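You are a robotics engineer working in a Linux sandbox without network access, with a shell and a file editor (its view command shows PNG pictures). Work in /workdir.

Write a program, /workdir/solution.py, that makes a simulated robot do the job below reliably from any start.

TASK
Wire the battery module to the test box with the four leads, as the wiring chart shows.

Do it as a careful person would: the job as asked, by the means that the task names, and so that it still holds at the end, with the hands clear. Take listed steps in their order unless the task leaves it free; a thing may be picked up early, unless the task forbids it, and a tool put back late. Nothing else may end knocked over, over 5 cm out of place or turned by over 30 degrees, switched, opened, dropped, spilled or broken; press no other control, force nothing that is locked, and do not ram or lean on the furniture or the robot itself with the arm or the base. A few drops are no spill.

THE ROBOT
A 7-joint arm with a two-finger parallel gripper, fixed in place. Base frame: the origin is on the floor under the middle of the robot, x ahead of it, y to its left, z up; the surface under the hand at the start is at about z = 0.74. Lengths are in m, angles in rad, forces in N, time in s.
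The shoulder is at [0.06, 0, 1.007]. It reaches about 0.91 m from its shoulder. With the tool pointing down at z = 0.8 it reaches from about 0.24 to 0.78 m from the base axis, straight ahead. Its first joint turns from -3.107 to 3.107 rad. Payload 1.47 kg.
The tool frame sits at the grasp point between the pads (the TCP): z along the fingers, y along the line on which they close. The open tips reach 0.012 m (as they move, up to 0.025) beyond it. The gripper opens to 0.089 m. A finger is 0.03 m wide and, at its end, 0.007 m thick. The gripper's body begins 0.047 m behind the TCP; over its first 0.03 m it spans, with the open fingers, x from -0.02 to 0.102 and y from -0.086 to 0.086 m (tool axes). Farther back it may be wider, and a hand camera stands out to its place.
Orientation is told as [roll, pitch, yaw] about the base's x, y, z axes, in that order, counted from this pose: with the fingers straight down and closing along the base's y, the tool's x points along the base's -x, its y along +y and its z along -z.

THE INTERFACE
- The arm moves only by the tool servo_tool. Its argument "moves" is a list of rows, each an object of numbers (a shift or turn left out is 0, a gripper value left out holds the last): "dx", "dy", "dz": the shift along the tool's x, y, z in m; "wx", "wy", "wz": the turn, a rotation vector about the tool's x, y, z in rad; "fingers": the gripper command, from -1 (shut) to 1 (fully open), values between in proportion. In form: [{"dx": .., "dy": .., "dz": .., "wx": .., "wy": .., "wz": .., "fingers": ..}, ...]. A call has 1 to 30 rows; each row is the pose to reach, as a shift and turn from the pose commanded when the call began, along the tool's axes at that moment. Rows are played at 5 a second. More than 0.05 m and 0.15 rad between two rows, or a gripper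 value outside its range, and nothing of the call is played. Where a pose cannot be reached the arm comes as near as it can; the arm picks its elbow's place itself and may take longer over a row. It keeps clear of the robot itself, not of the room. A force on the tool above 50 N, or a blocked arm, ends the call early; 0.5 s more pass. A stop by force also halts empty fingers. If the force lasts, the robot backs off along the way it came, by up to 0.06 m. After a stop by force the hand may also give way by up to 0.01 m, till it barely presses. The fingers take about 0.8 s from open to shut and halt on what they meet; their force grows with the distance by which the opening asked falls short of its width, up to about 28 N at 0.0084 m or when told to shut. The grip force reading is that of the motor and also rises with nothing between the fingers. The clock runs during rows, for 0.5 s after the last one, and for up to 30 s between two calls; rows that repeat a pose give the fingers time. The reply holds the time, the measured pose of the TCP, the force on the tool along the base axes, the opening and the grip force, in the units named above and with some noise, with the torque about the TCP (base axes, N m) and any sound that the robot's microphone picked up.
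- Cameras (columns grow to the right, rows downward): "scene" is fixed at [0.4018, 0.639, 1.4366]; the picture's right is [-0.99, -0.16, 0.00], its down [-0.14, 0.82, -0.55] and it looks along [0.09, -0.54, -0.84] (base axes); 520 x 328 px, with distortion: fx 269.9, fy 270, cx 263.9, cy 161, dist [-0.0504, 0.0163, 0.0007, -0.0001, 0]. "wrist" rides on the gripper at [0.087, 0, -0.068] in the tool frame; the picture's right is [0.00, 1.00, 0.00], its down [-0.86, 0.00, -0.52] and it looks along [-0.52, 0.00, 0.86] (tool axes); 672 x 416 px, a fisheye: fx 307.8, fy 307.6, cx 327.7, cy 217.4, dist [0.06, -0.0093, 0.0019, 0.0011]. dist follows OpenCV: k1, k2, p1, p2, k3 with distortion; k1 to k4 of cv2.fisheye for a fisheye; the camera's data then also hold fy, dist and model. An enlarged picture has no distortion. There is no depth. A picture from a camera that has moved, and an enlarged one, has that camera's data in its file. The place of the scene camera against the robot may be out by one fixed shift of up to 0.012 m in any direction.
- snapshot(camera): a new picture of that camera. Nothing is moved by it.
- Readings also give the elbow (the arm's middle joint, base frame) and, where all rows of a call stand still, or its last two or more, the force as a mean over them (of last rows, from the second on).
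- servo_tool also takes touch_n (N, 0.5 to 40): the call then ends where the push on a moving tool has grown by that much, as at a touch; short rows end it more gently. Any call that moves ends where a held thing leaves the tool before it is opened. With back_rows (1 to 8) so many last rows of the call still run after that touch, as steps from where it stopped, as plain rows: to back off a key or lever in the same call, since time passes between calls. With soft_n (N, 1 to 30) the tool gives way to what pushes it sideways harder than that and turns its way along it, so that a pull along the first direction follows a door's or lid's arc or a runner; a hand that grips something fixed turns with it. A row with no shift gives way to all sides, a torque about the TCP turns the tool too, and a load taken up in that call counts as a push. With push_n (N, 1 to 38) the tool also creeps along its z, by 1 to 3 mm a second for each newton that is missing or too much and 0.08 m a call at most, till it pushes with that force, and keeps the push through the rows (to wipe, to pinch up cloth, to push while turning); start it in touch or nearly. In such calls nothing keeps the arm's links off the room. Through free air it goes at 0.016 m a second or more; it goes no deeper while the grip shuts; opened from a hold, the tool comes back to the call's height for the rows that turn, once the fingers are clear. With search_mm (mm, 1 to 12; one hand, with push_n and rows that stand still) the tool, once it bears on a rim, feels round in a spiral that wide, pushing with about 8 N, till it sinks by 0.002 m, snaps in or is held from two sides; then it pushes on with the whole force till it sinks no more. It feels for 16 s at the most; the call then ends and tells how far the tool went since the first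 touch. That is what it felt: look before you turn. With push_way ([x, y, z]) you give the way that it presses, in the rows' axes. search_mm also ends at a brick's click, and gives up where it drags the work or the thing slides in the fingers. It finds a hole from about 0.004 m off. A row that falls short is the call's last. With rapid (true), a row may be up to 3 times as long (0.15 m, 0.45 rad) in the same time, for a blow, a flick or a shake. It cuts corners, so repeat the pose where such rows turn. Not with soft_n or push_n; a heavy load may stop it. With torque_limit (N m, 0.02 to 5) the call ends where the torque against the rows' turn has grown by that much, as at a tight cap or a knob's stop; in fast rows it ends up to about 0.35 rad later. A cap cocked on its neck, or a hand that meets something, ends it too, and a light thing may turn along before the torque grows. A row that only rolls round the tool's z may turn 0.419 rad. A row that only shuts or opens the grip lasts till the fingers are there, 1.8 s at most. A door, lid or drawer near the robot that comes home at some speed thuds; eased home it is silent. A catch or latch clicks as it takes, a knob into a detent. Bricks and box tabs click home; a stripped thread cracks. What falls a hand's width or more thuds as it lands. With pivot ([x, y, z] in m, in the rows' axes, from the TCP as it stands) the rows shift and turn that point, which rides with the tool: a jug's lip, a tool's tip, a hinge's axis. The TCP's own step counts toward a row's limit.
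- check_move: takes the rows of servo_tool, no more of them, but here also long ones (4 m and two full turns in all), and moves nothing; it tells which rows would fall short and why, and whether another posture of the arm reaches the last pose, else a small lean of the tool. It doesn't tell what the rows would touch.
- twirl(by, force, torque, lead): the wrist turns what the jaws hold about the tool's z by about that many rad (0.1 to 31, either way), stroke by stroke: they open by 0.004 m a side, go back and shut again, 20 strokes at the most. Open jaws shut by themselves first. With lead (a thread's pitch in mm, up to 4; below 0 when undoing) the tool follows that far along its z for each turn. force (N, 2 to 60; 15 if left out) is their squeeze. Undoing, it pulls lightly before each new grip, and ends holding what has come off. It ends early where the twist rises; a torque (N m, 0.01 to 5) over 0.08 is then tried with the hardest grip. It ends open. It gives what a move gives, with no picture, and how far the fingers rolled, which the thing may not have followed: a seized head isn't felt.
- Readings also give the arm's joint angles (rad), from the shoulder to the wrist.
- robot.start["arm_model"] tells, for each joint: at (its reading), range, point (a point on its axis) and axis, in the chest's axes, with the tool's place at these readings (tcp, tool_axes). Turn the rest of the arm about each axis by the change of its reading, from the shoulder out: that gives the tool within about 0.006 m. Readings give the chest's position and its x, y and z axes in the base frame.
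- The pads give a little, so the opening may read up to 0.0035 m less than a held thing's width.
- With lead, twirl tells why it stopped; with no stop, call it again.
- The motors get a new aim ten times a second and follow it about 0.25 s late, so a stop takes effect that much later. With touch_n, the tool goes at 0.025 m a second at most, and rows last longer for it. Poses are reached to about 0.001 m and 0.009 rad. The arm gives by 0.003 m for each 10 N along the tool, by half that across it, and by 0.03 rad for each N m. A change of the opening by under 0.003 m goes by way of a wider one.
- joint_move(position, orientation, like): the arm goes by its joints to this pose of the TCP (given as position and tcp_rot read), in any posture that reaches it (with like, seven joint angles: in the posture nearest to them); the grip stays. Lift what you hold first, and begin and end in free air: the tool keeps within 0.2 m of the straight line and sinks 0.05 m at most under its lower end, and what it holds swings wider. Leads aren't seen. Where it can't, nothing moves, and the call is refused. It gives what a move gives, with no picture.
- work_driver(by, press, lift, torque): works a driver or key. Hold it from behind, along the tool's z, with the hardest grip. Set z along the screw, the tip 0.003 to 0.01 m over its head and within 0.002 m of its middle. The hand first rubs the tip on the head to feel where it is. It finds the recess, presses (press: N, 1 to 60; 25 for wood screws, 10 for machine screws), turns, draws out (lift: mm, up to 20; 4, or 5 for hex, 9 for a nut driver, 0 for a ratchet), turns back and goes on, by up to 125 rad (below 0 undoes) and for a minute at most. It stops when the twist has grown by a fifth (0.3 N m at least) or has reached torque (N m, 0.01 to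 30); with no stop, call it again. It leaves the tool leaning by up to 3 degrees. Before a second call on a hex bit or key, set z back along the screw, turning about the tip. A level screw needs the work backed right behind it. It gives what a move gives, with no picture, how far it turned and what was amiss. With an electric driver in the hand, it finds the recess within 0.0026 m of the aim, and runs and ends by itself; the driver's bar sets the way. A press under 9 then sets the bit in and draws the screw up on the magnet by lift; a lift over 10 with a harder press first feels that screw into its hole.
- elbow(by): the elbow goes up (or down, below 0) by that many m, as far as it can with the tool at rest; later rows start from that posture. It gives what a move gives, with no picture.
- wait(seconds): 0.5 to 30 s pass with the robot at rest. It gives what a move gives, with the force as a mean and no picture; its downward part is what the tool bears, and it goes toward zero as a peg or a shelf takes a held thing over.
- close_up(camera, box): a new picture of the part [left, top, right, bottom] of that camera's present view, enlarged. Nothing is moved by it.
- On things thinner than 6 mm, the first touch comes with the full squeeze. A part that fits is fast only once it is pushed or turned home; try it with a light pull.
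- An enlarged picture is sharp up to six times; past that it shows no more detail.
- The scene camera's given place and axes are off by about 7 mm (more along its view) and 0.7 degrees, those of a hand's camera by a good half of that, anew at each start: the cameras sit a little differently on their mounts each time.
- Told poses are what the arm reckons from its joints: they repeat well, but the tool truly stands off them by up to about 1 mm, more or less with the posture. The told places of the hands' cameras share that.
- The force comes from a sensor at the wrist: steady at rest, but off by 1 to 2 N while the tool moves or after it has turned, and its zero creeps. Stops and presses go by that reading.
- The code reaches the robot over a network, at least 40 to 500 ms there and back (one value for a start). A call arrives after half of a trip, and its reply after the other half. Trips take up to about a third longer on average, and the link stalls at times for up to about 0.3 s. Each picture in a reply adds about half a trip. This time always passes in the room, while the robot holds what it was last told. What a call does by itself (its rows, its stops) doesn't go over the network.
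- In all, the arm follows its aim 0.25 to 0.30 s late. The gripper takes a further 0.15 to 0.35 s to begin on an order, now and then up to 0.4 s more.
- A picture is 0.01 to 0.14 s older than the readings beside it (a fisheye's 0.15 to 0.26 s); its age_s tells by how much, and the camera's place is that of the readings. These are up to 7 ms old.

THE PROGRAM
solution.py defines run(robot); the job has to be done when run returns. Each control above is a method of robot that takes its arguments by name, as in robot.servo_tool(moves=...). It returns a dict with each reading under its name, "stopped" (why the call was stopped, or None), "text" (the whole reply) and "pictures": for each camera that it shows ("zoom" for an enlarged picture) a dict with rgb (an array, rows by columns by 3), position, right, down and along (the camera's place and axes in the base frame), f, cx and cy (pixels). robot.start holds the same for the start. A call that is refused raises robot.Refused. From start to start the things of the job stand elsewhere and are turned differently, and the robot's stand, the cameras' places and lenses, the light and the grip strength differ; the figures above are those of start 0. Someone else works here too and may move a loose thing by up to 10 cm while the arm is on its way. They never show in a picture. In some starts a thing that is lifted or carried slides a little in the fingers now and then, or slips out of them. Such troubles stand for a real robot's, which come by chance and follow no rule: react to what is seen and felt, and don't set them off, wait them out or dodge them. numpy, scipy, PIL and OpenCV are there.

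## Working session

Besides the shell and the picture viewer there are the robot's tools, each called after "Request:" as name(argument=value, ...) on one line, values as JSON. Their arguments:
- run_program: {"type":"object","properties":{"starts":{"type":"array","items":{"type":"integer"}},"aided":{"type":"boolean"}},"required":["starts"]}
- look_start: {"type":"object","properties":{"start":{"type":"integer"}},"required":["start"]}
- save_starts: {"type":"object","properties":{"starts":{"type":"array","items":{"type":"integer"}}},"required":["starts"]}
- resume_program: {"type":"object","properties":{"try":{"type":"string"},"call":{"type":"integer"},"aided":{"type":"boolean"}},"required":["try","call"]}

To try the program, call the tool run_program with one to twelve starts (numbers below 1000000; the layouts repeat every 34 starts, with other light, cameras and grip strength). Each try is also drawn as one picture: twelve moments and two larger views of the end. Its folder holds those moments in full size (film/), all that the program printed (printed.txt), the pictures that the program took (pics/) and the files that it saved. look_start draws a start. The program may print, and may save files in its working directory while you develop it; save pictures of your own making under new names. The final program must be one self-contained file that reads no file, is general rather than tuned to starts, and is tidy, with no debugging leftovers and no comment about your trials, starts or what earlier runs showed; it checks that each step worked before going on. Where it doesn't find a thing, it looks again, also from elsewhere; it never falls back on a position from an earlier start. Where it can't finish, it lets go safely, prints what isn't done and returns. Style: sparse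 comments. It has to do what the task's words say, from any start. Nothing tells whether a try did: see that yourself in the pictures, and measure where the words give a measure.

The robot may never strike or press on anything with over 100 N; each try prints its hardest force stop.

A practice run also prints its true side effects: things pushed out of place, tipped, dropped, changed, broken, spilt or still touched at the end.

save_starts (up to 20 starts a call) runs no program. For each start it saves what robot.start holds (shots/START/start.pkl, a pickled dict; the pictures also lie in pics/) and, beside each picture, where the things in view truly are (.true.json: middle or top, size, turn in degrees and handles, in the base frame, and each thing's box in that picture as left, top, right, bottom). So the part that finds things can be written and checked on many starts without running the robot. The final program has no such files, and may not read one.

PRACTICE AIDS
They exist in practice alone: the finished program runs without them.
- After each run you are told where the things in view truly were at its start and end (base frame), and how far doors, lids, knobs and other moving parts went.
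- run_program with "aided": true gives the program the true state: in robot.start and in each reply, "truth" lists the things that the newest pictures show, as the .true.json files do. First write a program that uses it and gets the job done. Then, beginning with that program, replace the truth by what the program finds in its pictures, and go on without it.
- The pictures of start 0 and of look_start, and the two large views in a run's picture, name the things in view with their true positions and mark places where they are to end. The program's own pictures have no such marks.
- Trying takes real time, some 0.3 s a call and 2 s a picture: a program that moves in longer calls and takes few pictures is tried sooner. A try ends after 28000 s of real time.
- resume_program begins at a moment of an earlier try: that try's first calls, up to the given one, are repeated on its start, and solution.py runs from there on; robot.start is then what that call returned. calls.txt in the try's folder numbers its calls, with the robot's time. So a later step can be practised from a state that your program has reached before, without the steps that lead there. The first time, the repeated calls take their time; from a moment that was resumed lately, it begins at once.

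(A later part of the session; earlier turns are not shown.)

```bash
cd /workdir; cat src/h_job.py
```

```text
KINDS = ("module", "box")
ROUNDS = 36
CARRY_HEIGHTS = (0.085, 0.115, 0.15)
DRAG_HEIGHTS = (0.035, 0.06, *CARRY_HEIGHTS)
TIPS = FINGERTIP * UP

# Where the camera looks down from: ahead of and left of the chart, height, then the tool's yaw and lean.
LOOKOUTS = [(-0.25, 0.41, 0.36, -1.57, -0.35), (-0.14, 0.0, 0.41, 3.14, -0.45), (-0.25, -0.41, 0.36, 1.57, -0.35),
            (-0.4, 0.0, 0.33, 0.15, -0.3), (-0.17, 0.24, 0.33, 2.6, -0.45), (-0.17, -0.24, 0.33, -2.6, -0.45),
            (-0.38, 0.25, 0.3, -0.3, -0.3), (-0.38, -0.25, 0.3, 0.3, -0.3)]


class Job:
    def __init__(self, robot):
        self.robot, self.arm = robot, Arm(robot)
        self.planner = Planner(self.arm)
        self.units, self.mount = self.planner.units, np.zeros(6)
        self.lens = View(robot.start["pictures"]["wrist"])
        self.lens_pose = self.arm.position, self.arm.axes
        self.wiring, self.plugged, self.loose, self.ghosts = {}, set(), [], []
        self.overhead, self.views = None, collections.deque(maxlen=len(LOOKOUTS))
        self.failures, self.doubted, self.misses = collections.Counter(), set(), []
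        self.holds, self.landings, self.caught = {}, [], None

    def view(self, points=None):
        """The hand camera's picture, enlarged around the points if there are any."""
        if points is None:
            picture = self.robot.snapshot(camera="wrist")["pictures"]["wrist"]
        else:
            local = (np.reshape(points, (-1, 3)) - self.arm.position) @ self.arm.axes
            flat = self.lens.project(self.lens_pose[0] + local @ self.lens_pose[1].T)
            size = np.minimum(np.maximum(np.ptp(flat, axis=0), 100), self.lens.size)
            low = np.clip((flat.min(0) + flat.max(0) - size) / 2, 0, self.lens.size - size)
            picture = self.robot.close_up(camera="wrist", box=[int(v) for v in (*low, *(low + size))])["pictures"]["zoom"]
        record(self)  # DBG
        return View(picture, self.mount)

    def hand_blocks(self):
        return [block.carried(self.arm.position, self.arm.axes).grown(0.002) for block in finger_blocks(self.arm.opening)]

    def travel(self, joints):
        """Bring the empty hand to a posture, by way of higher and nearer ones if need be."""
        def raised(posture):
            position, axes, _ = self.arm.forward(posture)
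            place = np.r_[position[:2] * min(1.0, 0.5 / np.linalg.norm(position[:2])), 1.05]
            found = self.arm.posture(place, tool_axes(np.arctan2(-axes[1, 0], -axes[0, 0])), posture[6])
            return found[0] if found else np.array([posture[0], -0.1, 0.0, 1.9, 0.0, 1.15, posture[6]])

        first, last = raised(self.arm.joints), raised(joints)
        for stops in ([], [last], [first], [first, last]):
            way = [self.arm.joints, *stops, joints]
            if len(stops) == 2 or all(self.planner.is_open(a, b) for a, b in zip(way, way[1:])):
                if all(self.arm.jump(stop) for stop in way[1:]):
                    return
                first = raised(self.arm.joints)
        raise Trouble("no way to the next pose")

    def look_from(self, camera, yaw, lean):
        """Put the camera at this place, or as near it as the arm reaches with room to spare."""
        axes = tool_axes(yaw, lean)
        for nearer in np.arange(0.0, 0.25, 0.02):
            position = camera - axes @ CAMERA - nearer * heading(np.arctan2(camera[1], camera[0]))
            options = [found for roll in (2.0, -2.0) if (found := self.arm.posture(position, axes, roll))]
            if options and hand_clearance(position, axes, RELEASE, self.planner.blocks()) > 0.03:
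                self.travel(min(options, key=lambda found: 20 * found[1] + abs(found[0][6] - self.arm.joints[6]))[0])
                self.arm.play([(self.arm.position, self.arm.axes)], 0.002, rest=2)
                return
        raise Trouble("the view can't be reached")

    def locate_chart(self):
        side = np.sign(self.arm.joints[6])
        for left, height in ((0.0, 1.17), (0.12, 1.12), (-0.12, 1.12)):
            self.look_from(np.array([0.33, left - 0.03, height]), 0.2 * side, 0.75)
            view = self.view()
            view.cover(self.hand_blocks())
            chart = find_chart(view)
            if chart:
                view = self.view(chart.at([-0.23, 0.23, 0.23, -0.23], [-0.05, -0.05, 0.2, 0.2]))
                chart = refine_chart(view, chart)
            if chart:
                self.planner.chart = chart
                yield view

    def locate_units(self):
        chart, side = self.planner.chart, np.sign(self.arm.joints[6])
        for left, ahead, height in ((0.0, -0.56, 0.29), (0.12, -0.5, 0.22), (-0.12, -0.5, 0.22), (0.0, -0.5, 0.33)):
            camera = chart.on_bench(ahead, left, height)
            camera[0] = max(camera[0], 0.25)
            self.look_from(camera, np.arctan2(camera[1], camera[0]) + 0.2 * side, 0.45)
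            for kind, unit in find_units(self.view(), chart).items():
                self.units.setdefault(kind, unit)
            if len(self.units) == 2:
                return
        raise Trouble("the module and the test box were not both found")

    def measure_units(self):
        """Look at each socket row from several sides. This places the units and the camera on its mount."""
        sightings, faces = [], {}
        for kind in KINDS if self.arm.joints[6] < 0 else KINDS[::-1]:
            unit, side = self.units[kind], 1 if kind == "box" else -1
            for k, (yaw, lean, slope) in enumerate(((0.1, 0.45, 0.62), (0.0, 0.0, 1.0), (0.75, 0.15, 0.9), (0.4, 0.3, 0.75))):
                if k == 3 and sum(s[1] == kind for s in sightings) >= 10:
                    break
                yaw = unit.yaw + side * yaw
                self.look_from(unit.middle + 0.22 * (np.sin(slope) * UP - np.cos(slope) * heading(yaw)), yaw, lean)
                view = self.view(unit.at([-0.105, 0.105] * 2, [-0.02, -0.02, 0.04, 0.04]))
                faces.setdefault(kind, view)
                pixels = [find_socket(view, unit, index, 0.004 if k else 0.012) for index in range(4)]
                fresh = [(view, kind, index, pixel) for index, pixel in enumerate(pixels) if pixel is not None]
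                if len(fresh) > 2:
                    adjust([unit], fresh, self.mount, False)
                sightings += fresh
            if sum(s[1] == kind for s in sightings) < 6:
                self.units.pop(kind)
                raise Trouble(f"the sockets of the {kind} are unclear")
        self.mount, error = adjust(list(self.units.values()), sightings, self.mount, True)
        note("mount", self.mount, error, len(sightings), *[(k, u.block().centre.round(4), round(np.degrees(u.yaw) - 90, 1)) for k, u in self.units.items()])  # DBG
        if error > 0.0012:
            self.mount = np.zeros(6)
            self.units.clear()
            raise Trouble("the views of the sockets disagree")
        for kind, unit in self.units.items():
            faces[kind].remount(self.mount)
            unit.face = label_band(faces[kind], unit, np.zeros((1, 3)))[0]
        return {kind: panel_words(faces[kind], unit) for kind, unit in self.units.items()}

    def study(self):
        """Find the chart and the units, and read which lead goes where."""
        labels = None
        for view in self.locate_chart():
            if labels is None:
                self.locate_units()
                labels = self.measure_units()
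                if any(word is None for words in labels.values() for word in words):
                    raise Trouble("the labels are unclear")
            view.remount(self.mount)
            self.planner.chart = refine_chart(view, self.planner.chart) or self.planner.chart
            self.wiring = read_chart(view, self.planner.chart, labels) or {}
            note("wiring", self.wiring)  # DBG
            if self.wiring:
                return
        raise Trouble("the chart could not be read")

    def seat(self, colour, kind):
        unit = self.units[kind]
        return Plug(colour, unit.at(SOCKET_OFFSETS[self.wiring[colour, kind]], 0.0, -BODY[0]), turn(unit.yaw * UP))

    def relocate(self, kind):
        """Find a unit anew by its lettering, in case it was moved."""
        unit, side = self.units[kind], 1 if kind == "box" else -1
        for distance, slope, aside in ((0.33, 0.85, 0.1), (0.24, 0.7, 0.1), (0.33, 0.8, 0.5), (0.24, 0.7, 0.1)):
            yaw = unit.yaw + side * aside
            self.look_from(unit.middle + distance * (np.sin(slope) * UP - np.cos(slope) * heading(yaw)), yaw, 0.35)
            view = self.view()
            view.cover(self.hand_blocks())
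            pose, fit = match_panel(view, unit, [(0.009, 0.003, 0.04, 0.04), (0.003, 0.0005, 0.03, 0.005)])
            if fit < 0.85:
                pose, fit = match_panel(view, unit, [(0.12, 0.004, 0.48, 0.06), (0.004, 0.001, 0.06, 0.01)])
            note("panel", kind, pose, fit)  # DBG
            if fit > 0.7 and np.abs(pose * [1, 1, 0.1]).max() < 0.003:
                return
            if fit > 0.7:
                unit.middle, unit.yaw = unit.at(pose[1], 0.0, pose[0]), unit.yaw + pose[2]

    def inspect(self, kind):
        """Look which of the sockets that were tried hold their plugs, and tell where these plugs are."""
        self.relocate(kind)
        unit, plugs = self.units[kind], []
        view = self.view(unit.at([-0.1, 0.1] * 2, [0.0, 0.0, 0.02, 0.02], [-0.06, -0.06, 0.0, 0.0]))
        for colour in (colour for colour in COLOURS if (colour, kind) in self.holds):
            seat = self.seat(colour, kind)
            fit = best_fit(view, seat, [[-out, 0, 0, 0, 0, 0] for out in (0.0, 0.005, 0.01)], PLUGGED)
            empty = find_hole(view, unit, self.wiring[colour, kind]) is not None
            note("check", colour, kind, (fit.centre - seat.centre) @ seat.axes, fit.quality, empty)  # DBG
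            if (fit.quality < 0.5) if empty else (fit.quality > 0.65):
                self.mark(colour, kind, not empty)
            if (colour, kind) in self.plugged:
                plugs.append(Plug(colour, fit.centre, seat.axes) if fit.quality > 0.6 else seat)
        return plugs

    def anchor(self, colour):
        return next((self.seat(colour, kind).centre for kind in KINDS if (colour, kind) in self.plugged), None)

    def mark(self, colour, kind, home):
        (self.plugged.add if home else self.plugged.discard)((colour, kind))
        self.planner.seats = [(kind, self.wiring[colour, kind]) for colour, kind in self.plugged]

    def scan(self, points=None):
        """Find the loose plugs in a new picture and remember them."""
        view = self.view(points)
        view.cover(self.hand_blocks())
        self.views.append(copy.deepcopy(view))
        view.cover([block.grown(0.002) for block in self.planner.blocks()])
        self.overhead = Overhead(view, self.planner.chart)
        self.forget([plug for plug in self.loose if self.overhead.lacks(plug) or not self.open_ends(plug.colour)])
        found = [plug for plug in self.overhead.plugs() if self.open_ends(plug.colour)]
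        for plug in found:
            same = [old for old in self.known(plug.colour) if np.linalg.norm(old.centre - plug.centre) < 0.012]
            ghost = any(np.linalg.norm(plug.centre - ghost) < 0.01 for ghost in self.ghosts)
            if plug.trust > (4.4 if ghost else 3.8) and all(plug.blur < 1.5 * old.blur for old in same):
                self.forget(same)
                self.loose.append(plug)
        note("scan", *[f"{p.colour}{p.centre[:2].round(3)} {np.degrees(p.yaw):.0f} t{p.trust:.1f} q{p.quality:.2f};" for p in found])  # DBG
        return found

    def survey(self, lookouts, until=lambda: False):
        """Scan from these (camera, yaw, lean) in turn."""
        self.views.clear()
        for lookout in lookouts:
            with contextlib.suppress(Trouble):
                self.look_from(*lookout)
                self.scan()
            if until():
                return

    def lookouts(self, count):
        """Views over the whole bench, the nearest first."""
        places = [(self.planner.chart.on_bench(*lookout[:3]), *lookout[3:]) for lookout in LOOKOUTS[:count]]
        return sorted(places, key=lambda place: np.linalg.norm(place[0] - self.arm.position))

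    def known(self, colour):
        return [plug for plug in self.loose if plug.colour == colour]

    def forget(self, plugs):
        self.loose = [plug for plug in self.loose if plug not in plugs]

    def open_ends(self, colour):
        return [kind for kind in KINDS if (colour, kind) not in self.plugged]

    def plan(self, plug, kind, others, overhead=None):
        worst = 1.4 + 0.2 * min(self.failures[plug.colour], 4) + 0.8 * bool(overhead)
        return self.planner.grasp(plug, self.units[kind], self.wiring[plug.colour, kind], others, worst, overhead)

    def handy(self, plug, kind):
        """Whether a plug lies so that it will be easy to take, even if it gets nudged."""
        others = [other for other in self.loose if other.colour != plug.colour]
        return self.planner.room(plug.centre) > 0.07 and self.planner.grasp(plug, self.units[kind], self.wiring[plug.colour, kind], others, 0.9)

    def pick(self, grasp, kind):
        """Take a plug after a close look at it, and tell how it sits in the hand."""
        arm, plug = self.arm, grasp.plug
        self.travel(grasp.joints)
        for _ in range(3):
            arm.reach(grasp.short_of(HOVER), grasp.axes, opening=grasp.opening, rest=0)
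            camera = grasp.short_of(LOOK) + grasp.axes @ CAMERA
            if clearance(np.linspace(camera, plug.place([-0.03, 0, 0]), 40), self.planner.blocks()) > 0.008:
                self.descend(grasp.short_of(LOOK))
            self.forget([plug])
            seen = self.scan(plug.place(lattice([-0.055, 0.045], [-0.06, 0.06], [0.0])))
            match = [new for new in seen if new.colour == plug.colour and np.linalg.norm(new.centre - plug.centre) < 0.06]
            if not match:
                self.ghosts.append(plug.centre)
                self.misses.append(plug.centre)
                raise Trouble(f"the {plug.colour} plug is not where it was seen")
            plug = min(match, key=lambda new: np.linalg.norm(new.centre - plug.centre))
            free = fit_plug(self.overhead.view, plug, 3 * LYING, 0.0015)
            if free.centre[2] > plug.centre[2] + 0.003 and free.quality > max(plug.quality - 0.02, 0.85):
                plug.centre = free.centre
            better = self.plan(plug, kind, seen, self.overhead)
            note("grasp", plug.centre, np.degrees(plug.yaw), "free", free.centre[2], free.axes[2], free.quality, better and (better.held.args, float(round(better.cost, 2)), better.direct))  # DBG
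            if not better:
                self.misses += 2 * [plug.centre]
                raise Trouble(f"there is no room to take the {plug.colour} plug")
            steady = (np.linalg.norm(angle_between(grasp.axes, better.axes)) < 0.45 and abs(better.joints[6] - grasp.joints[6]) < 1
< truncated lines 267-359 >
...s that lift a lead by the held plug and land its other plug in the open, tail towards the hand."""
        spot, way = self.lane(held, 0.14)
        self.forget(self.known(held.colour))
        corners = self.planner.hoist(held, spot)
        return [*corners, corners[-1] - 0.13 * UP, corners[-1] - 0.19 * UP + 0.2 * way]

    def measure_held(self, held, view):
        """Where the plug really sits between the pads. How it is rolled about its pin is of no account afterwards."""
        arm = self.arm
        guess = held.carried(arm.position, arm.axes)
        rolls = (0.0,) if arm.opening < 0.0138 else (0.4, -0.4, 0.0)
        turns = [[0, 0, 0, roll, pitch, 0] for pitch in (0.0, -0.25, 0.25) for roll in rolls]
        fits = []
        for slid, sunk in ((0.0, 0.0), (0.0, -0.004), (0.005, 0.0), (-0.005, 0.0), (0.0, 0.004)):
            fit = best_fit(view, guess.shifted([slid, 0, sunk, 0, 0, 0]), turns, IN_HAND, 0.945)
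            fits.append((fit.quality - 30 * np.hypot(slid, sunk), fit))
            if fits[0][0] > 0.75:
                break
        best = max(fits, key=lambda fit: fit[0])[1]
        change = np.r_[(best.centre - guess.centre) @ guess.axes, angle_between(guess.axes, best.axes)]  # DBG
        note("held", held.colour, held.centre, arm.opening, "change", change, best.quality, [round(float(f[1].quality), 2) for f in fits])  # DBG
        record_held(held)  # DBG
        if best.quality < 0.4:
            return held
        pin = best.axes[:, 0] @ guess.axes
        return held.shifted([*((best.centre - guess.centre) @ guess.axes), *np.cross([1.0, 0.0, 0.0], pin)])

    def insert(self, held, kind):
        """Bring the held plug before its socket, line it up by sight and push it home."""
        arm, colour, unit, index = self.arm, held.colour, self.units[kind], self.wiring[held.colour, kind]
        socket, way, hole = unit.sockets()[index], self.planner.seating(held, unit, index), None
        if not way:
            return self.lay_down(held, kind)
        rest = [other for other in self.open_ends(colour) if other != kind]
        awkward = rest and not any(self.handy(plug, *rest) and not self.given_up(plug) for plug in self.known(colour))
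        self.doubted.add(kind)
        self.carry(held.centre, [socket - 0.065 * unit.inward], seat_pose(way.plug, unit, index)[1], way.wrist,
                   via=self.lay_out(held) if awkward else ())
        for attempt in range(4):
            position, axes = seat_pose(way.plug, unit, index, 0.03)
            self.descend(position + attempt * (hole is None) * (0.005 * UP - 0.008 * unit.inward), axes)
            around = held.carried(arm.position, arm.axes).place(lattice([-0.035, 0.035], [-0.015, 0.015], [0.0]))
            view = self.view(np.vstack([around.reshape(-1, 3), socket - 0.016 * UP, socket + 0.016 * UP]))
            if not self.holds_plug():
                raise Trouble(f"the {colour} plug slipped out")
            held = self.measure_held(held, view)
            way = self.planner.seating(held, unit, index)
            if not way:
                arm.reach(arm.position - 0.02 * unit.inward + 0.04 * UP)
                return self.lay_down(held, kind)
            hole = find_hole(view, unit, index) if hole is None else hole
            if hole is None:
                if attempt > 1:
                    raise Trouble(f"the socket for the {colour} lead is not in sight")
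                continue
            home, axes = seat_pose(way.plug, unit, index)
            mouth = hole - axes @ held.place([PIN_TIP, 0.0, 0.0])
            note("hole", (hole - socket) @ turn(unit.yaw * UP), "tip", angle_between(held.axes, way.plug.axes))  # DBG
            arm.reach(mouth - 0.007 * unit.inward, axes, step=0.008, rest=1)
            arm.reach(mouth - 0.005 * unit.inward, axes, rest=1)
            self.holds[colour, kind] = way.plug
            if self.push_home(mouth + 0.003 * unit.inward, home + hole - socket, unit):
                self.mark(colour, kind, True)
                if not attempt:
                    self.doubted.discard(kind)
                return self.let_go()
            slid = (arm.position - home) @ unit.inward
            arm.relax()
            arm.reach(mouth - 0.014 * unit.inward, step=0.003, rest=1)
            if slid > 0.006:
                arm.reach(arm.position - 0.02 * unit.inward + 0.04 * UP)
                return self.lay_down(held.shifted([-slid, 0, 0, 0, 0, 0]), kind)
        raise Trouble(f"the {colour} plug would not go in")

    def push_home(self, entry, target, unit):
        """Push the held plug in till it snaps; the tool's places with the pin just entered and right home are given."""
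        arm = self.arm
        arm.follow([entry, target, target + 0.003 * unit.inward], step=0.002, touch_n=10, rest=0)
        note("in", (target - arm.position) @ turn(unit.yaw * UP), arm.snapped())  # DBG
        for force in (18, 22, 26, 29):
            short = (target - arm.position) @ unit.inward
            if arm.snapped() or short < -0.004:
                break
            if short > 0.008:
                if force > 18:
                    break
                place, feel = arm.position, {"search_mm": 5}
            else:
                sag = (target - arm.position + 0.0002 * arm.force)[2] if force > 18 else 0.0015
                place, feel = arm.position + np.clip(sag, -0.003, 0.003) * UP, {}
            arm.play([(place, arm.axes)], rest=5, push_n=force, push_way=(unit.inward @ arm.axes).tolist(), **feel)
            note("pushed", force, feel, (target - arm.position) @ turn(unit.yaw * UP), arm.snapped())  # DBG
        return arm.snapped()

    def let_go(self):
        arm = self.arm
        arm.relax()
        arm.grip(max(RELEASE, arm.opening + 0.004))
        arm.follow(arm.position - 0.02 * arm.axes[:, 2], step=0.01, rest=0)
        arm.follow(arm.position - max(BENCH_Z + 0.165 - arm.position[2], 0.0) * arm.axes[:, 2], rest=0)

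    def set_down(self, grip, height):
        """Lower this point of the hand to a height over the bench, or till it bears, and let go."""
        arm = self.arm
        drop = (arm.position + arm.axes @ grip)[2] - BENCH_Z - height
        arm.follow(arm.position - drop * UP, step=0.005, touch_n=4, rest=0)
        self.let_go()
        self.scan()

    def lay_down(self, held, kind):
        """Put the held plug on a free part of the bench."""
        others = [plug for plug in self.loose if plug.colour != held.colour]
        found = self.planner.free_spot(held, self.units[kind], self.wiring[held.colour, kind], others, self.anchor(held.colour))
        note("lay", found)  # DBG
        if not found:
            return self.put_away()
        spot, yaw, wrist = found
        self.carry(held.centre, [spot], tool_pose(held, spot, yaw)[1], wrist)
        self.set_down(held.centre, BODY[2] + 0.0005)

    def put_away(self):
        """Lay down whatever is held, clear of the units, and draw the hand back."""
        arm = self.arm
        if arm.opening < 0.001 or arm.reply["grasp_force"] < 8:
            if arm.position[2] < BENCH_Z + 0.15:
                self.let_go()
            return
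        arm.relax()
        spots = self.planner.spots()
        spot = spots[np.argmin(self.planner.unfitness(spots, self.loose) + 4 * np.linalg.norm(spots - arm.position * [1, 1, 0] - BENCH_Z * UP, axis=1))]
        with contextlib.suppress(Trouble):
            self.carry(TIPS, [spot], self.swung(spot), arm.joints[6], DRAG_HEIGHTS[1:])
        self.set_down(TIPS, 0.003)

    def look_round(self, colour):
        """Look from several sides at the place of a lead's loose plug, or else of its cable."""
        if self.known(colour):
            place = max(self.known(colour), key=lambda plug: plug.trust).centre
        else:
            points = np.array([piece.centre for piece, _ in self.trace(colour)])
            place = points[np.argmin(np.linalg.norm(points - np.median(points, axis=0), axis=1))]
        bearing, side = np.arctan2(place[1], place[0]), np.sign(self.arm.joints[6])
        middle = place * [1, 1, 0] - 0.07 * heading(bearing) * (np.linalg.norm(place[:2]) > 0.6) + (BENCH_Z + 0.33) * UP
        self.survey([(middle - 0.08 * heading(yaw), yaw, -0.35) for yaw in bearing + side * np.array([0.3, 1.6, 3.0, 4.6])])

    def cable_points(self, colour):
        return trace_cable(list(self.views), colour, self.planner.chart, self.planner.blocks())

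    def trace(self, colour):
        pieces = cable_pieces(self.cable_points(colour), colour)
        note("trace", colour, len(self.views), len(pieces))  # DBG
        if not pieces:
            raise Trouble(f"the {colour} lead is not in sight")
        return pieces

    def fetch(self, colour):
        """Bring a lead into the open by its cable; if a unit is in the way, the lead is lifted over it."""
        arm, planner = self.arm, self.planner
        foreign = np.vstack([self.cable_points(other) for other in COLOURS if other != colour])
        grasp = planner.pinch(self.trace(colour), self.loose, foreign, self.misses)
        if not grasp:
            raise Trouble(f"the {colour} lead can't be reached")
        self.misses.append(grasp.plug.centre)
        note("FETCH", colour, "pinch", grasp.plug.centre, grasp.plug.yaw, grasp.held.args, grasp.cost)  # DBG
        self.travel(grasp.joints)
        self.close_in(grasp, 0.002)
        arm.grip(0.0)
        if not 0.0015 < arm.opening < 0.0156:
            self.let_go()
            raise Trouble(f"the {colour} cable was missed")
        spot, way = self.lane(grasp.held, 0.2)
        plugs = self.known(colour)
        free = plugs and all(planner.room(np.linspace(plug.centre, spot, 40)).min() > 0.015 for plug in [grasp.plug, *plugs])
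        self.forget(plugs)
        arm.follow(grasp.short_of(0.03 if free else LOOK), step=0.005, touch_n=8, rest=0)
        goals = [spot, spot + 0.2 * way]
        self.carry(TIPS, goals, self.swung(goals[-1]), arm.joints[6], DRAG_HEIGHTS, () if free else planner.hoist(grasp.held, spot))
        self.set_down(TIPS, 0.003)

    def given_up(self, plug):
        return sum(np.linalg.norm(plug.centre - miss) < 0.012 for miss in self.misses) > 1

    def choose(self, colour):
        """The best grasp on a plug of this lead, and the unit that it is to go to."""
        options = []
        for plug in self.known(colour):
            if not self.given_up(plug):
                kind = min(self.open_ends(colour), key=lambda kind: np.linalg.norm(self.units[kind].middle - plug.centre))
                options += [(grasp, kind) for grasp in [self.plan(plug, kind, self.loose)] if grasp]
        return min(options, key=lambda option: option[0].cost + 2 * max(4.2 - option[0].plug.trust, 0), default=None)

    def next_colour(self):
        """One lead at a time. Short links go first, so that the long ones come to lie over them; hemmed-in leads wait."""
        def rank(colour):
            spread = np.linalg.norm(self.seat(colour, "module").centre - self.seat(colour, "box").centre)
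            hemmed = any(self.planner.room(plug.centre) < 0.07 for plug in self.known(colour))
            return self.failures[colour] // 5, len(self.open_ends(colour)), spread + 0.07 * hemmed

        return min((colour for colour in COLOURS if self.open_ends(colour)), key=rank)

    def search(self, colour):
        """Choose a grasp, looking about first if need be."""
        if not self.known(colour):
            self.survey(self.lookouts(len(LOOKOUTS)), until=lambda: self.known(colour))
            self.ghosts.clear()
        choice = self.choose(colour)
        if not choice and (self.known(colour) or len(self.open_ends(colour)) == 2):
            self.look_round(colour)
            choice = self.choose(colour)
        return choice

    def redo(self, colour):
        """Free a half-connected lead: unplug it, lift it clear by that end, and plug it in again."""
        kind = next(kind for kind in KINDS if (colour, kind) in self.plugged)
        for plug in self.inspect(kind):
            if plug.colour == colour:
                self.forget(self.known(colour))
                self.insert(self.unplug(plug, kind), kind)

    def connect(self):
        """Plug in one more end, or make a lead easier to take."""
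        colour, count = self.next_colour(), len(self.plugged)
        self.failures[colour] += 1
        tied = self.anchor(colour) is not None
        stuck = tied and (self.caught == colour or self.failures[colour] % 5 == 4)
        choice, self.caught = None if stuck else self.search(colour), None
        try:
            if choice:
                grasp, kind = choice
                note("CHOICE", colour, kind, grasp.plug.centre, grasp.held.args, grasp.cost, grasp.direct)  # DBG
                self.insert(self.pick(grasp, kind), kind)
            elif tied:
                self.redo(colour)
            else:
                self.fetch(colour)
        except Snag:
            self.caught = colour
            raise
        if len(self.plugged) > count:
            self.failures[colour] = 0

    def check(self):
        """Look at every plug in its socket; True if all are home. One that stands proud is put in afresh."""
        for kind in KINDS if self.arm.joints[6] < 0 else KINDS[::-1]:
            for plug in self.inspect(kind):
                proud = (self.seat(plug.colour, kind).centre - plug.centre) @ self.units[kind].inward > 0.004
                if proud and self.failures[plug.colour, kind] < 2:
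                    self.failures[plug.colour, kind] += 1
                    self.insert(self.unplug(plug, kind), kind)
                    return False
        return len(self.plugged) == 8

    def step(self):
        """Do the next thing; True once all is done and checked."""
        if not self.wiring:
            self.study()
            self.survey(self.lookouts(3))
        if len(self.plugged) == 8:
            return self.check()
        while self.doubted:
            self.inspect(self.doubted.pop())
        if len(self.plugged) < 8:
            self.connect()
        return False


def run(robot):
    begin()  # DBG
    job, done, last = Job(robot), False, None
    mishaps = (Trouble, robot.Refused, ValueError, IndexError, cv2.error)
    for _ in range(ROUNDS):
        if late(): break  # DBG
        try:
            if done := job.step():
                break
        except mishaps as mishap:
            note("TROUBLE", mishap if isinstance(mishap, Trouble) else __import__("traceback").format_exc()[-400:].replace("\n", "|"))  # DBG
            last = mishap
            with contextlib.suppress(*mishaps):
                job.put_away()
    if done:
        print("All four leads are plugged in as the chart shows.")
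    else:
        missing = [f"{colour} lead at the {kind}" for colour in COLOURS for kind in job.open_ends(colour)]
        print(f"Not done: {', '.join(missing) or 'the final check'}. Last trouble: {last}.")
```

```bash
cd /workdir; sed -n 262,362p src/h_job.py; cat src/e_hand.py src/f_arm.py
```

```text
            note("grasp", plug.centre, np.degrees(plug.yaw), "free", free.centre[2], free.axes[2], free.quality, better and (better.held.args, float(round(better.cost, 2)), better.direct))  # DBG
            if not better:
                self.misses += 2 * [plug.centre]
                raise Trouble(f"there is no room to take the {plug.colour} plug")
            steady = (np.linalg.norm(angle_between(grasp.axes, better.axes)) < 0.45 and abs(better.joints[6] - grasp.joints[6]) < 1
                      and np.linalg.norm(better.position - grasp.position) < 0.025)
            if not steady:
                arm.reach(grasp.short_of(HOVER))
                self.travel(better.joints)
            grasp = better
            if steady:
                break
        self.forget([plug])
        held = self.take(grasp)
        arm.reach(grasp.short_of(LOOK + 0.01), step=0.02, rest=0)
        return held

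    def unplug(self, plug, kind):
        """Take hold of a plug in its socket the way it was put there, and draw it out."""
        arm, unit, held = self.arm, self.units[kind], self.holds[plug.colour, kind]
        grasp = Grasp(plug, held, *tool_pose(held, plug.centre, unit.yaw), RELEASE)
        postures = self.planner.postures(grasp)
        if not postures:
            raise Trouble(f"the {plug.colour} plug can't be reached in its socket")
        note("UNPLUG", plug.colour, kind)  # DBG
        self.doubted.add(kind)
        self.travel(min(postures, key=lambda posture: posture[2])[0])
        held = self.take(grasp)
        self.mark(plug.colour, kind, False)
        arm.follow(arm.position - 0.04 * unit.inward, step=0.002)
        if not self.holds_plug() or arm.force @ unit.inward > 8:
            self.let_go()
            raise Trouble(f"the {plug.colour} plug would not come out")
        return held

    def take(self, grasp):
        arm, plug = self.arm, grasp.plug
        self.close_in(grasp, 0.007 * abs(grasp.axes[2, 1]))
        held = Plug(plug.colour, (plug.centre - arm.position) @ arm.axes * [1, 0, 1], grasp.held.axes)
        if pad_cover(held) > 0.2:
            arm.grip(0.0)
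        if not self.holds_plug():
            self.misses.append(plug.centre)
            self.let_go()
            raise Trouble(f"the {plug.colour} plug was missed")
        return held

    def close_in(self, grasp, deeper):
        arm = self.arm
        start = LOOK if arm.position[2] < grasp.short_of(LOOK + 0.03)[2] else HOVER
        arm.reach(grasp.short_of(start), grasp.axes, opening=grasp.opening, rest=0)
        self.descend(grasp.short_of(0.02))
        miss = np.clip(grasp.short_of(0.02) - arm.position, -0.002, 0.002)
        arm.follow(grasp.short_of(-deeper) + miss, step=0.003, touch_n=4)

    def holds_plug(self):
        return 0.0105 < self.arm.opening < 0.0156

    def descend(self, position, axes=None):
        if not self.arm.follow(position, axes, step=0.005, touch_n=7, rest=1):
            self.doubted.update(KINDS)
            raise Trouble("the hand met something")

    def carry(self, grip, goals, axes, wrist, heights=CARRY_HEIGHTS, via=()):
        """Bring what is held to above the goals in turn. At a tug that does not pass, go back a little."""
        arm, opening, done, tugs = self.arm, self.arm.opening, 0, []
        poses = [(arm.position, arm.axes), *self.planner.sweep(grip, goals, axes, wrist, heights, via)]
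        while True:
            through = arm.play(poses[done:], touch_n=8)
            if arm.opening < 0.4 * opening:
                raise Trouble("a lead slipped out of the fingers")
            if through:
                return
            done += np.argmin([np.linalg.norm(np.r_[place - arm.position, 0.3 * angle_between(arm.axes, turned)])
                               for place, turned in poses[done:]])
            if np.linalg.norm(arm.force) > 5 or len(tugs) > 2 or any(np.linalg.norm(arm.position - tug) < 0.03 for tug in tugs):
                break
            tugs.append(arm.position)
        self.doubted.update(KINDS)
        places, turns = zip(*poses[max(done - 4, 0):max(done, 1)])
        arm.follow(places[::-1], turns[0], step=0.02, touch_n=8)
        raise Snag("a lead is caught on something")

    def swung(self, goal):
        """Upright axes for the tool at a goal, which need no turn of the wrist."""
        arm = self.arm
        orbit = np.arctan2(goal[1], goal[0]) - np.arctan2(arm.position[1], arm.position[0])
        return tool_axes(np.arctan2(arm.axes[1, 1], arm.axes[0, 1]) - np.pi / 2 + orbit)

    def lane(self, held, length):
        others = [plug for plug in self.loose if plug.colour != held.colour]
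        spot, way = self.planner.lane(self.arm.position, length, others, self.landings)
        self.landings.append(spot)
        note("LANE", held.colour, spot, way)  # DBG
        return spot, way

    def lay_out(self, held):
        """Corner points that lift a lead by the held plug and land its other plug in the open, tail towards the hand."""
        spot, way = self.lane(held, 0.14)
        self.forget(self.known(held.colour))
        corners = self.planner.hoist(held, spot)


FINGERTIP, FULL_OPENING = 0.025, 0.0889
CAMERA = np.array([0.087, 0.0, -0.068])


def span(x, y, z):
    low, high = np.array([x, y, z]).T
    return Block((low + high) / 2, np.eye(3), np.abs(high - low) / 2)


def finger_blocks(opening):
    """Fingers and their links in the tool frame, the two tips first."""
    pieces = ((0.015, 0.007, (0.008, FINGERTIP)), (0.015, 0.012, (-0.01, 0.008)), (0.016, 0.018, (-0.024, -0.01)),
              (0.018, 0.032, (-0.035, -0.024)), (0.02, 0.046, (-0.06, -0.035)))
    return [span((-half, half), (side * opening / 2, side * (opening / 2 + thick)), z)
            for half, thick, z in pieces for side in (1, -1)]


@functools.cache
def hand_points(opening):
    """Points all over the gripper, its camera and the wrist, in the tool frame."""
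    body = [span((-0.021, 0.028), (-0.054, 0.054), (-0.078, -0.047)), span((-0.04, 0.04), (-0.054, 0.054), (-0.16, -0.078)),
            span((-0.06, -0.03), (-0.03, 0.03), (-0.12, -0.078)), span((0.03, 0.106), (-0.018, 0.018), (-0.105, -0.056)),
            span((-0.05, 0.05), (-0.05, 0.05), (-0.3, -0.16))]
    return np.vstack([block.skin(0.012) for block in finger_blocks(opening)] + [block.skin(0.02) for block in body])


@functools.cache
def tip_points(opening):
    return np.vstack([block.skin(0.003) for block in finger_blocks(opening)[:2]])


class Trouble(Exception):
    """A step did not work out; the job goes on with a fresh look."""


class Snag(Trouble):
    """The lead in the hand is caught on something."""


class Arm:
    """The robot's controls in the base frame, and its kinematics."""

    ROLL_STOP, MOST_SWING = 2.95, 0.62

    def __init__(self, robot):
        self.robot = robot
        model, chest = robot.start["arm_model"], np.array(robot.start["chest axes"]).T
        self.zero, self.limits = np.array(model["at"]), np.array(model["range"]).T
        self.pivots = np.array(model["point"]) @ chest.T + robot.start["chest position"]
        self.hinges = np.array(model["axis"]) @ chest.T
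        self.hinges /= np.linalg.norm(self.hinges, axis=1, keepdims=True)
        self.rest = chest @ model["tcp"] + robot.start["chest position"], chest @ np.array(model["tool_axes"]).T
        self.take(robot.start)

    def take(self, reply):
        self.reply, self.position = reply, np.array(reply["position"])
        self.axes = Rotation.from_euler("xyz", reply["tcp_rot"]).as_matrix() @ tool_axes(0.0)
        self.joints, self.opening, self.force = np.array(reply["joint angles"]), reply["opening"], np.array(reply["force"])
        note("  .", reply["time_s"], self.position, reply["tcp_rot"], "F", reply["force"], "w", self.opening, "q", self.joints[[2, 4, 5, 6]], (reply["stopped"] or "")[:70], reply.get("heard", ""), "REACH" * ("out of reach" in reply.get("text", "")))  # DBG

    def snapped(self):
        return any(sound in str(self.reply.get("heard", "")) for sound in ("snap", "click"))

    def forward(self, joints):
        """The tool's position and axes, and how they change with each joint."""
        axes, shift, pivots, hinges = np.eye(3), np.zeros(3), [], []
        for pivot, hinge, rotation in zip(self.pivots, self.hinges, turn(self.hinges * (joints - self.zero)[:, None])):
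            pivots.append(axes @ pivot + shift)
            hinges.append(axes @ hinge)
            shift, axes = shift + axes @ (pivot - rotation @ pivot), axes @ rotation
        position = axes @ self.rest[0] + shift
        return position, axes @ self.rest[1], np.c_[np.cross(hinges, position - pivots), 0.3 * np.array(hinges)].T

    def converge(self, position, axes, joints, fixed):
        for _ in range(40):
            here, here_axes, jacobian = self.forward(joints)
            error = np.r_[position - here, 0.3 * here_axes @ angle_between(here_axes, axes)]
            if np.linalg.norm(error) < 3e-4:
                return joints
            jacobian[:, fixed] = 0.0
            change = jacobian.T @ np.linalg.solve(jacobian @ jacobian.T + 2e-4 * np.eye(6), error)
            joints = joints + change * min(1.0, 0.4 / np.abs(change).max())
        return None

    def posture(self, position, axes, roll=None):
        """Joint angles for a pose, with the last joint as near to roll as it can be, and the strain of it.

        Past that joint's stop the elbow has to swing out; the strain is how far past. None if out of reach."""
        azimuth = np.arctan2(position[1], position[0])
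        seed = np.array([azimuth, 0.3, 0.0, 1.7, 0.0, 1.1, azimuth - np.arctan2(axes[1, 0], axes[0, 0])])
        joints = self.converge(position, axes, seed, 2)
        if joints is None:
            return None
        joints[6] = wrap(joints[6]) if roll is None else roll + wrap(joints[6] - roll)
        strain = max(abs(joints[6]) - self.ROLL_STOP, 0.0)
        if strain > self.MOST_SWING:
            return None
        if strain:
            joints[6] = np.sign(joints[6]) * self.ROLL_STOP
            seeds = (joints + np.sign(joints[6]) * np.array([swing, 0, -swing, 0, 0, 0, 0]) for swing in (0.0, 0.5, 1.0))
            joints = next((found for seed in seeds if (found := self.converge(position, axes, seed, 6)) is not None), None)
        if joints is None or joints[3] < 0.55 or (np.abs(joints - self.limits.mean(0)) > np.ptp(self.limits, axis=0) / 2 - 0.08).any():
            return None
        return joints, strain

    def play(self, poses, opening=None, rest=2, **options):
        """Go through these poses, one a row; False if the robot stopped early."""
        for first in range(0, len(poses), 25):
            rows = [dict(zip(("dx", "dy", "dz", "wx", "wy", "wz"),
                             np.r_[(position - self.position) @ self.axes, angle_between(self.axes, axes)].tolist()))
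                    for position, axes in poses[first:first + 25]]
            rows += [dict(rows[-1]) for _ in range(rest)]
            if opening is not None:
                rows = [dict(row, fingers=2 * opening / FULL_OPENING - 1) for row in rows]
            self.take(self.robot.servo_tool(moves=rows, **options))
            if self.reply["stopped"]:
                return False
        return True

    def follow(self, points, axes=None, step=0.035, **options):
        """Go along straight lines through these points, turning evenly to the given axes."""
        rotation = np.zeros(3) if axes is None else angle_between(self.axes, axes)
        places, _ = even_steps(np.vstack([self.position, points]), step, np.linalg.norm(rotation) / min(0.12, 5 * step))
        return self.play([(place, self.axes @ turn(rotation * k / len(places))) for k, place in enumerate(places, 1)], **options)

    def reach(self, points, axes=None, **options):
        if not self.follow(points, axes, **options) or np.linalg.norm(self.position - np.atleast_2d(points)[-1]) > 0.012:
            raise Trouble(self.reply["stopped"] or "the arm fell short")

    def relax(self):
        """Give way till nothing pushes hard on the tool."""
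        for _ in range(4):
            if np.linalg.norm(self.force) > 4:
                self.follow(self.position + np.clip(0.00025 * self.force, -0.005, 0.005), rest=1)

    def grip(self, opening):
        self.play([(self.position, self.axes)], opening, rest=3)

    def jump(self, joints):
        position, axes, _ = self.forward(joints)
        angles = Rotation.from_matrix(axes @ tool_axes(0.0)).as_euler("xyz")
        try:
            self.take(self.robot.joint_move(position=position.tolist(), orientation=angles.tolist(), like=joints.tolist()))
        except self.robot.Refused as refusal:
            note("jump refused", refusal)  # DBG
            return False
        return not self.reply["stopped"]
```

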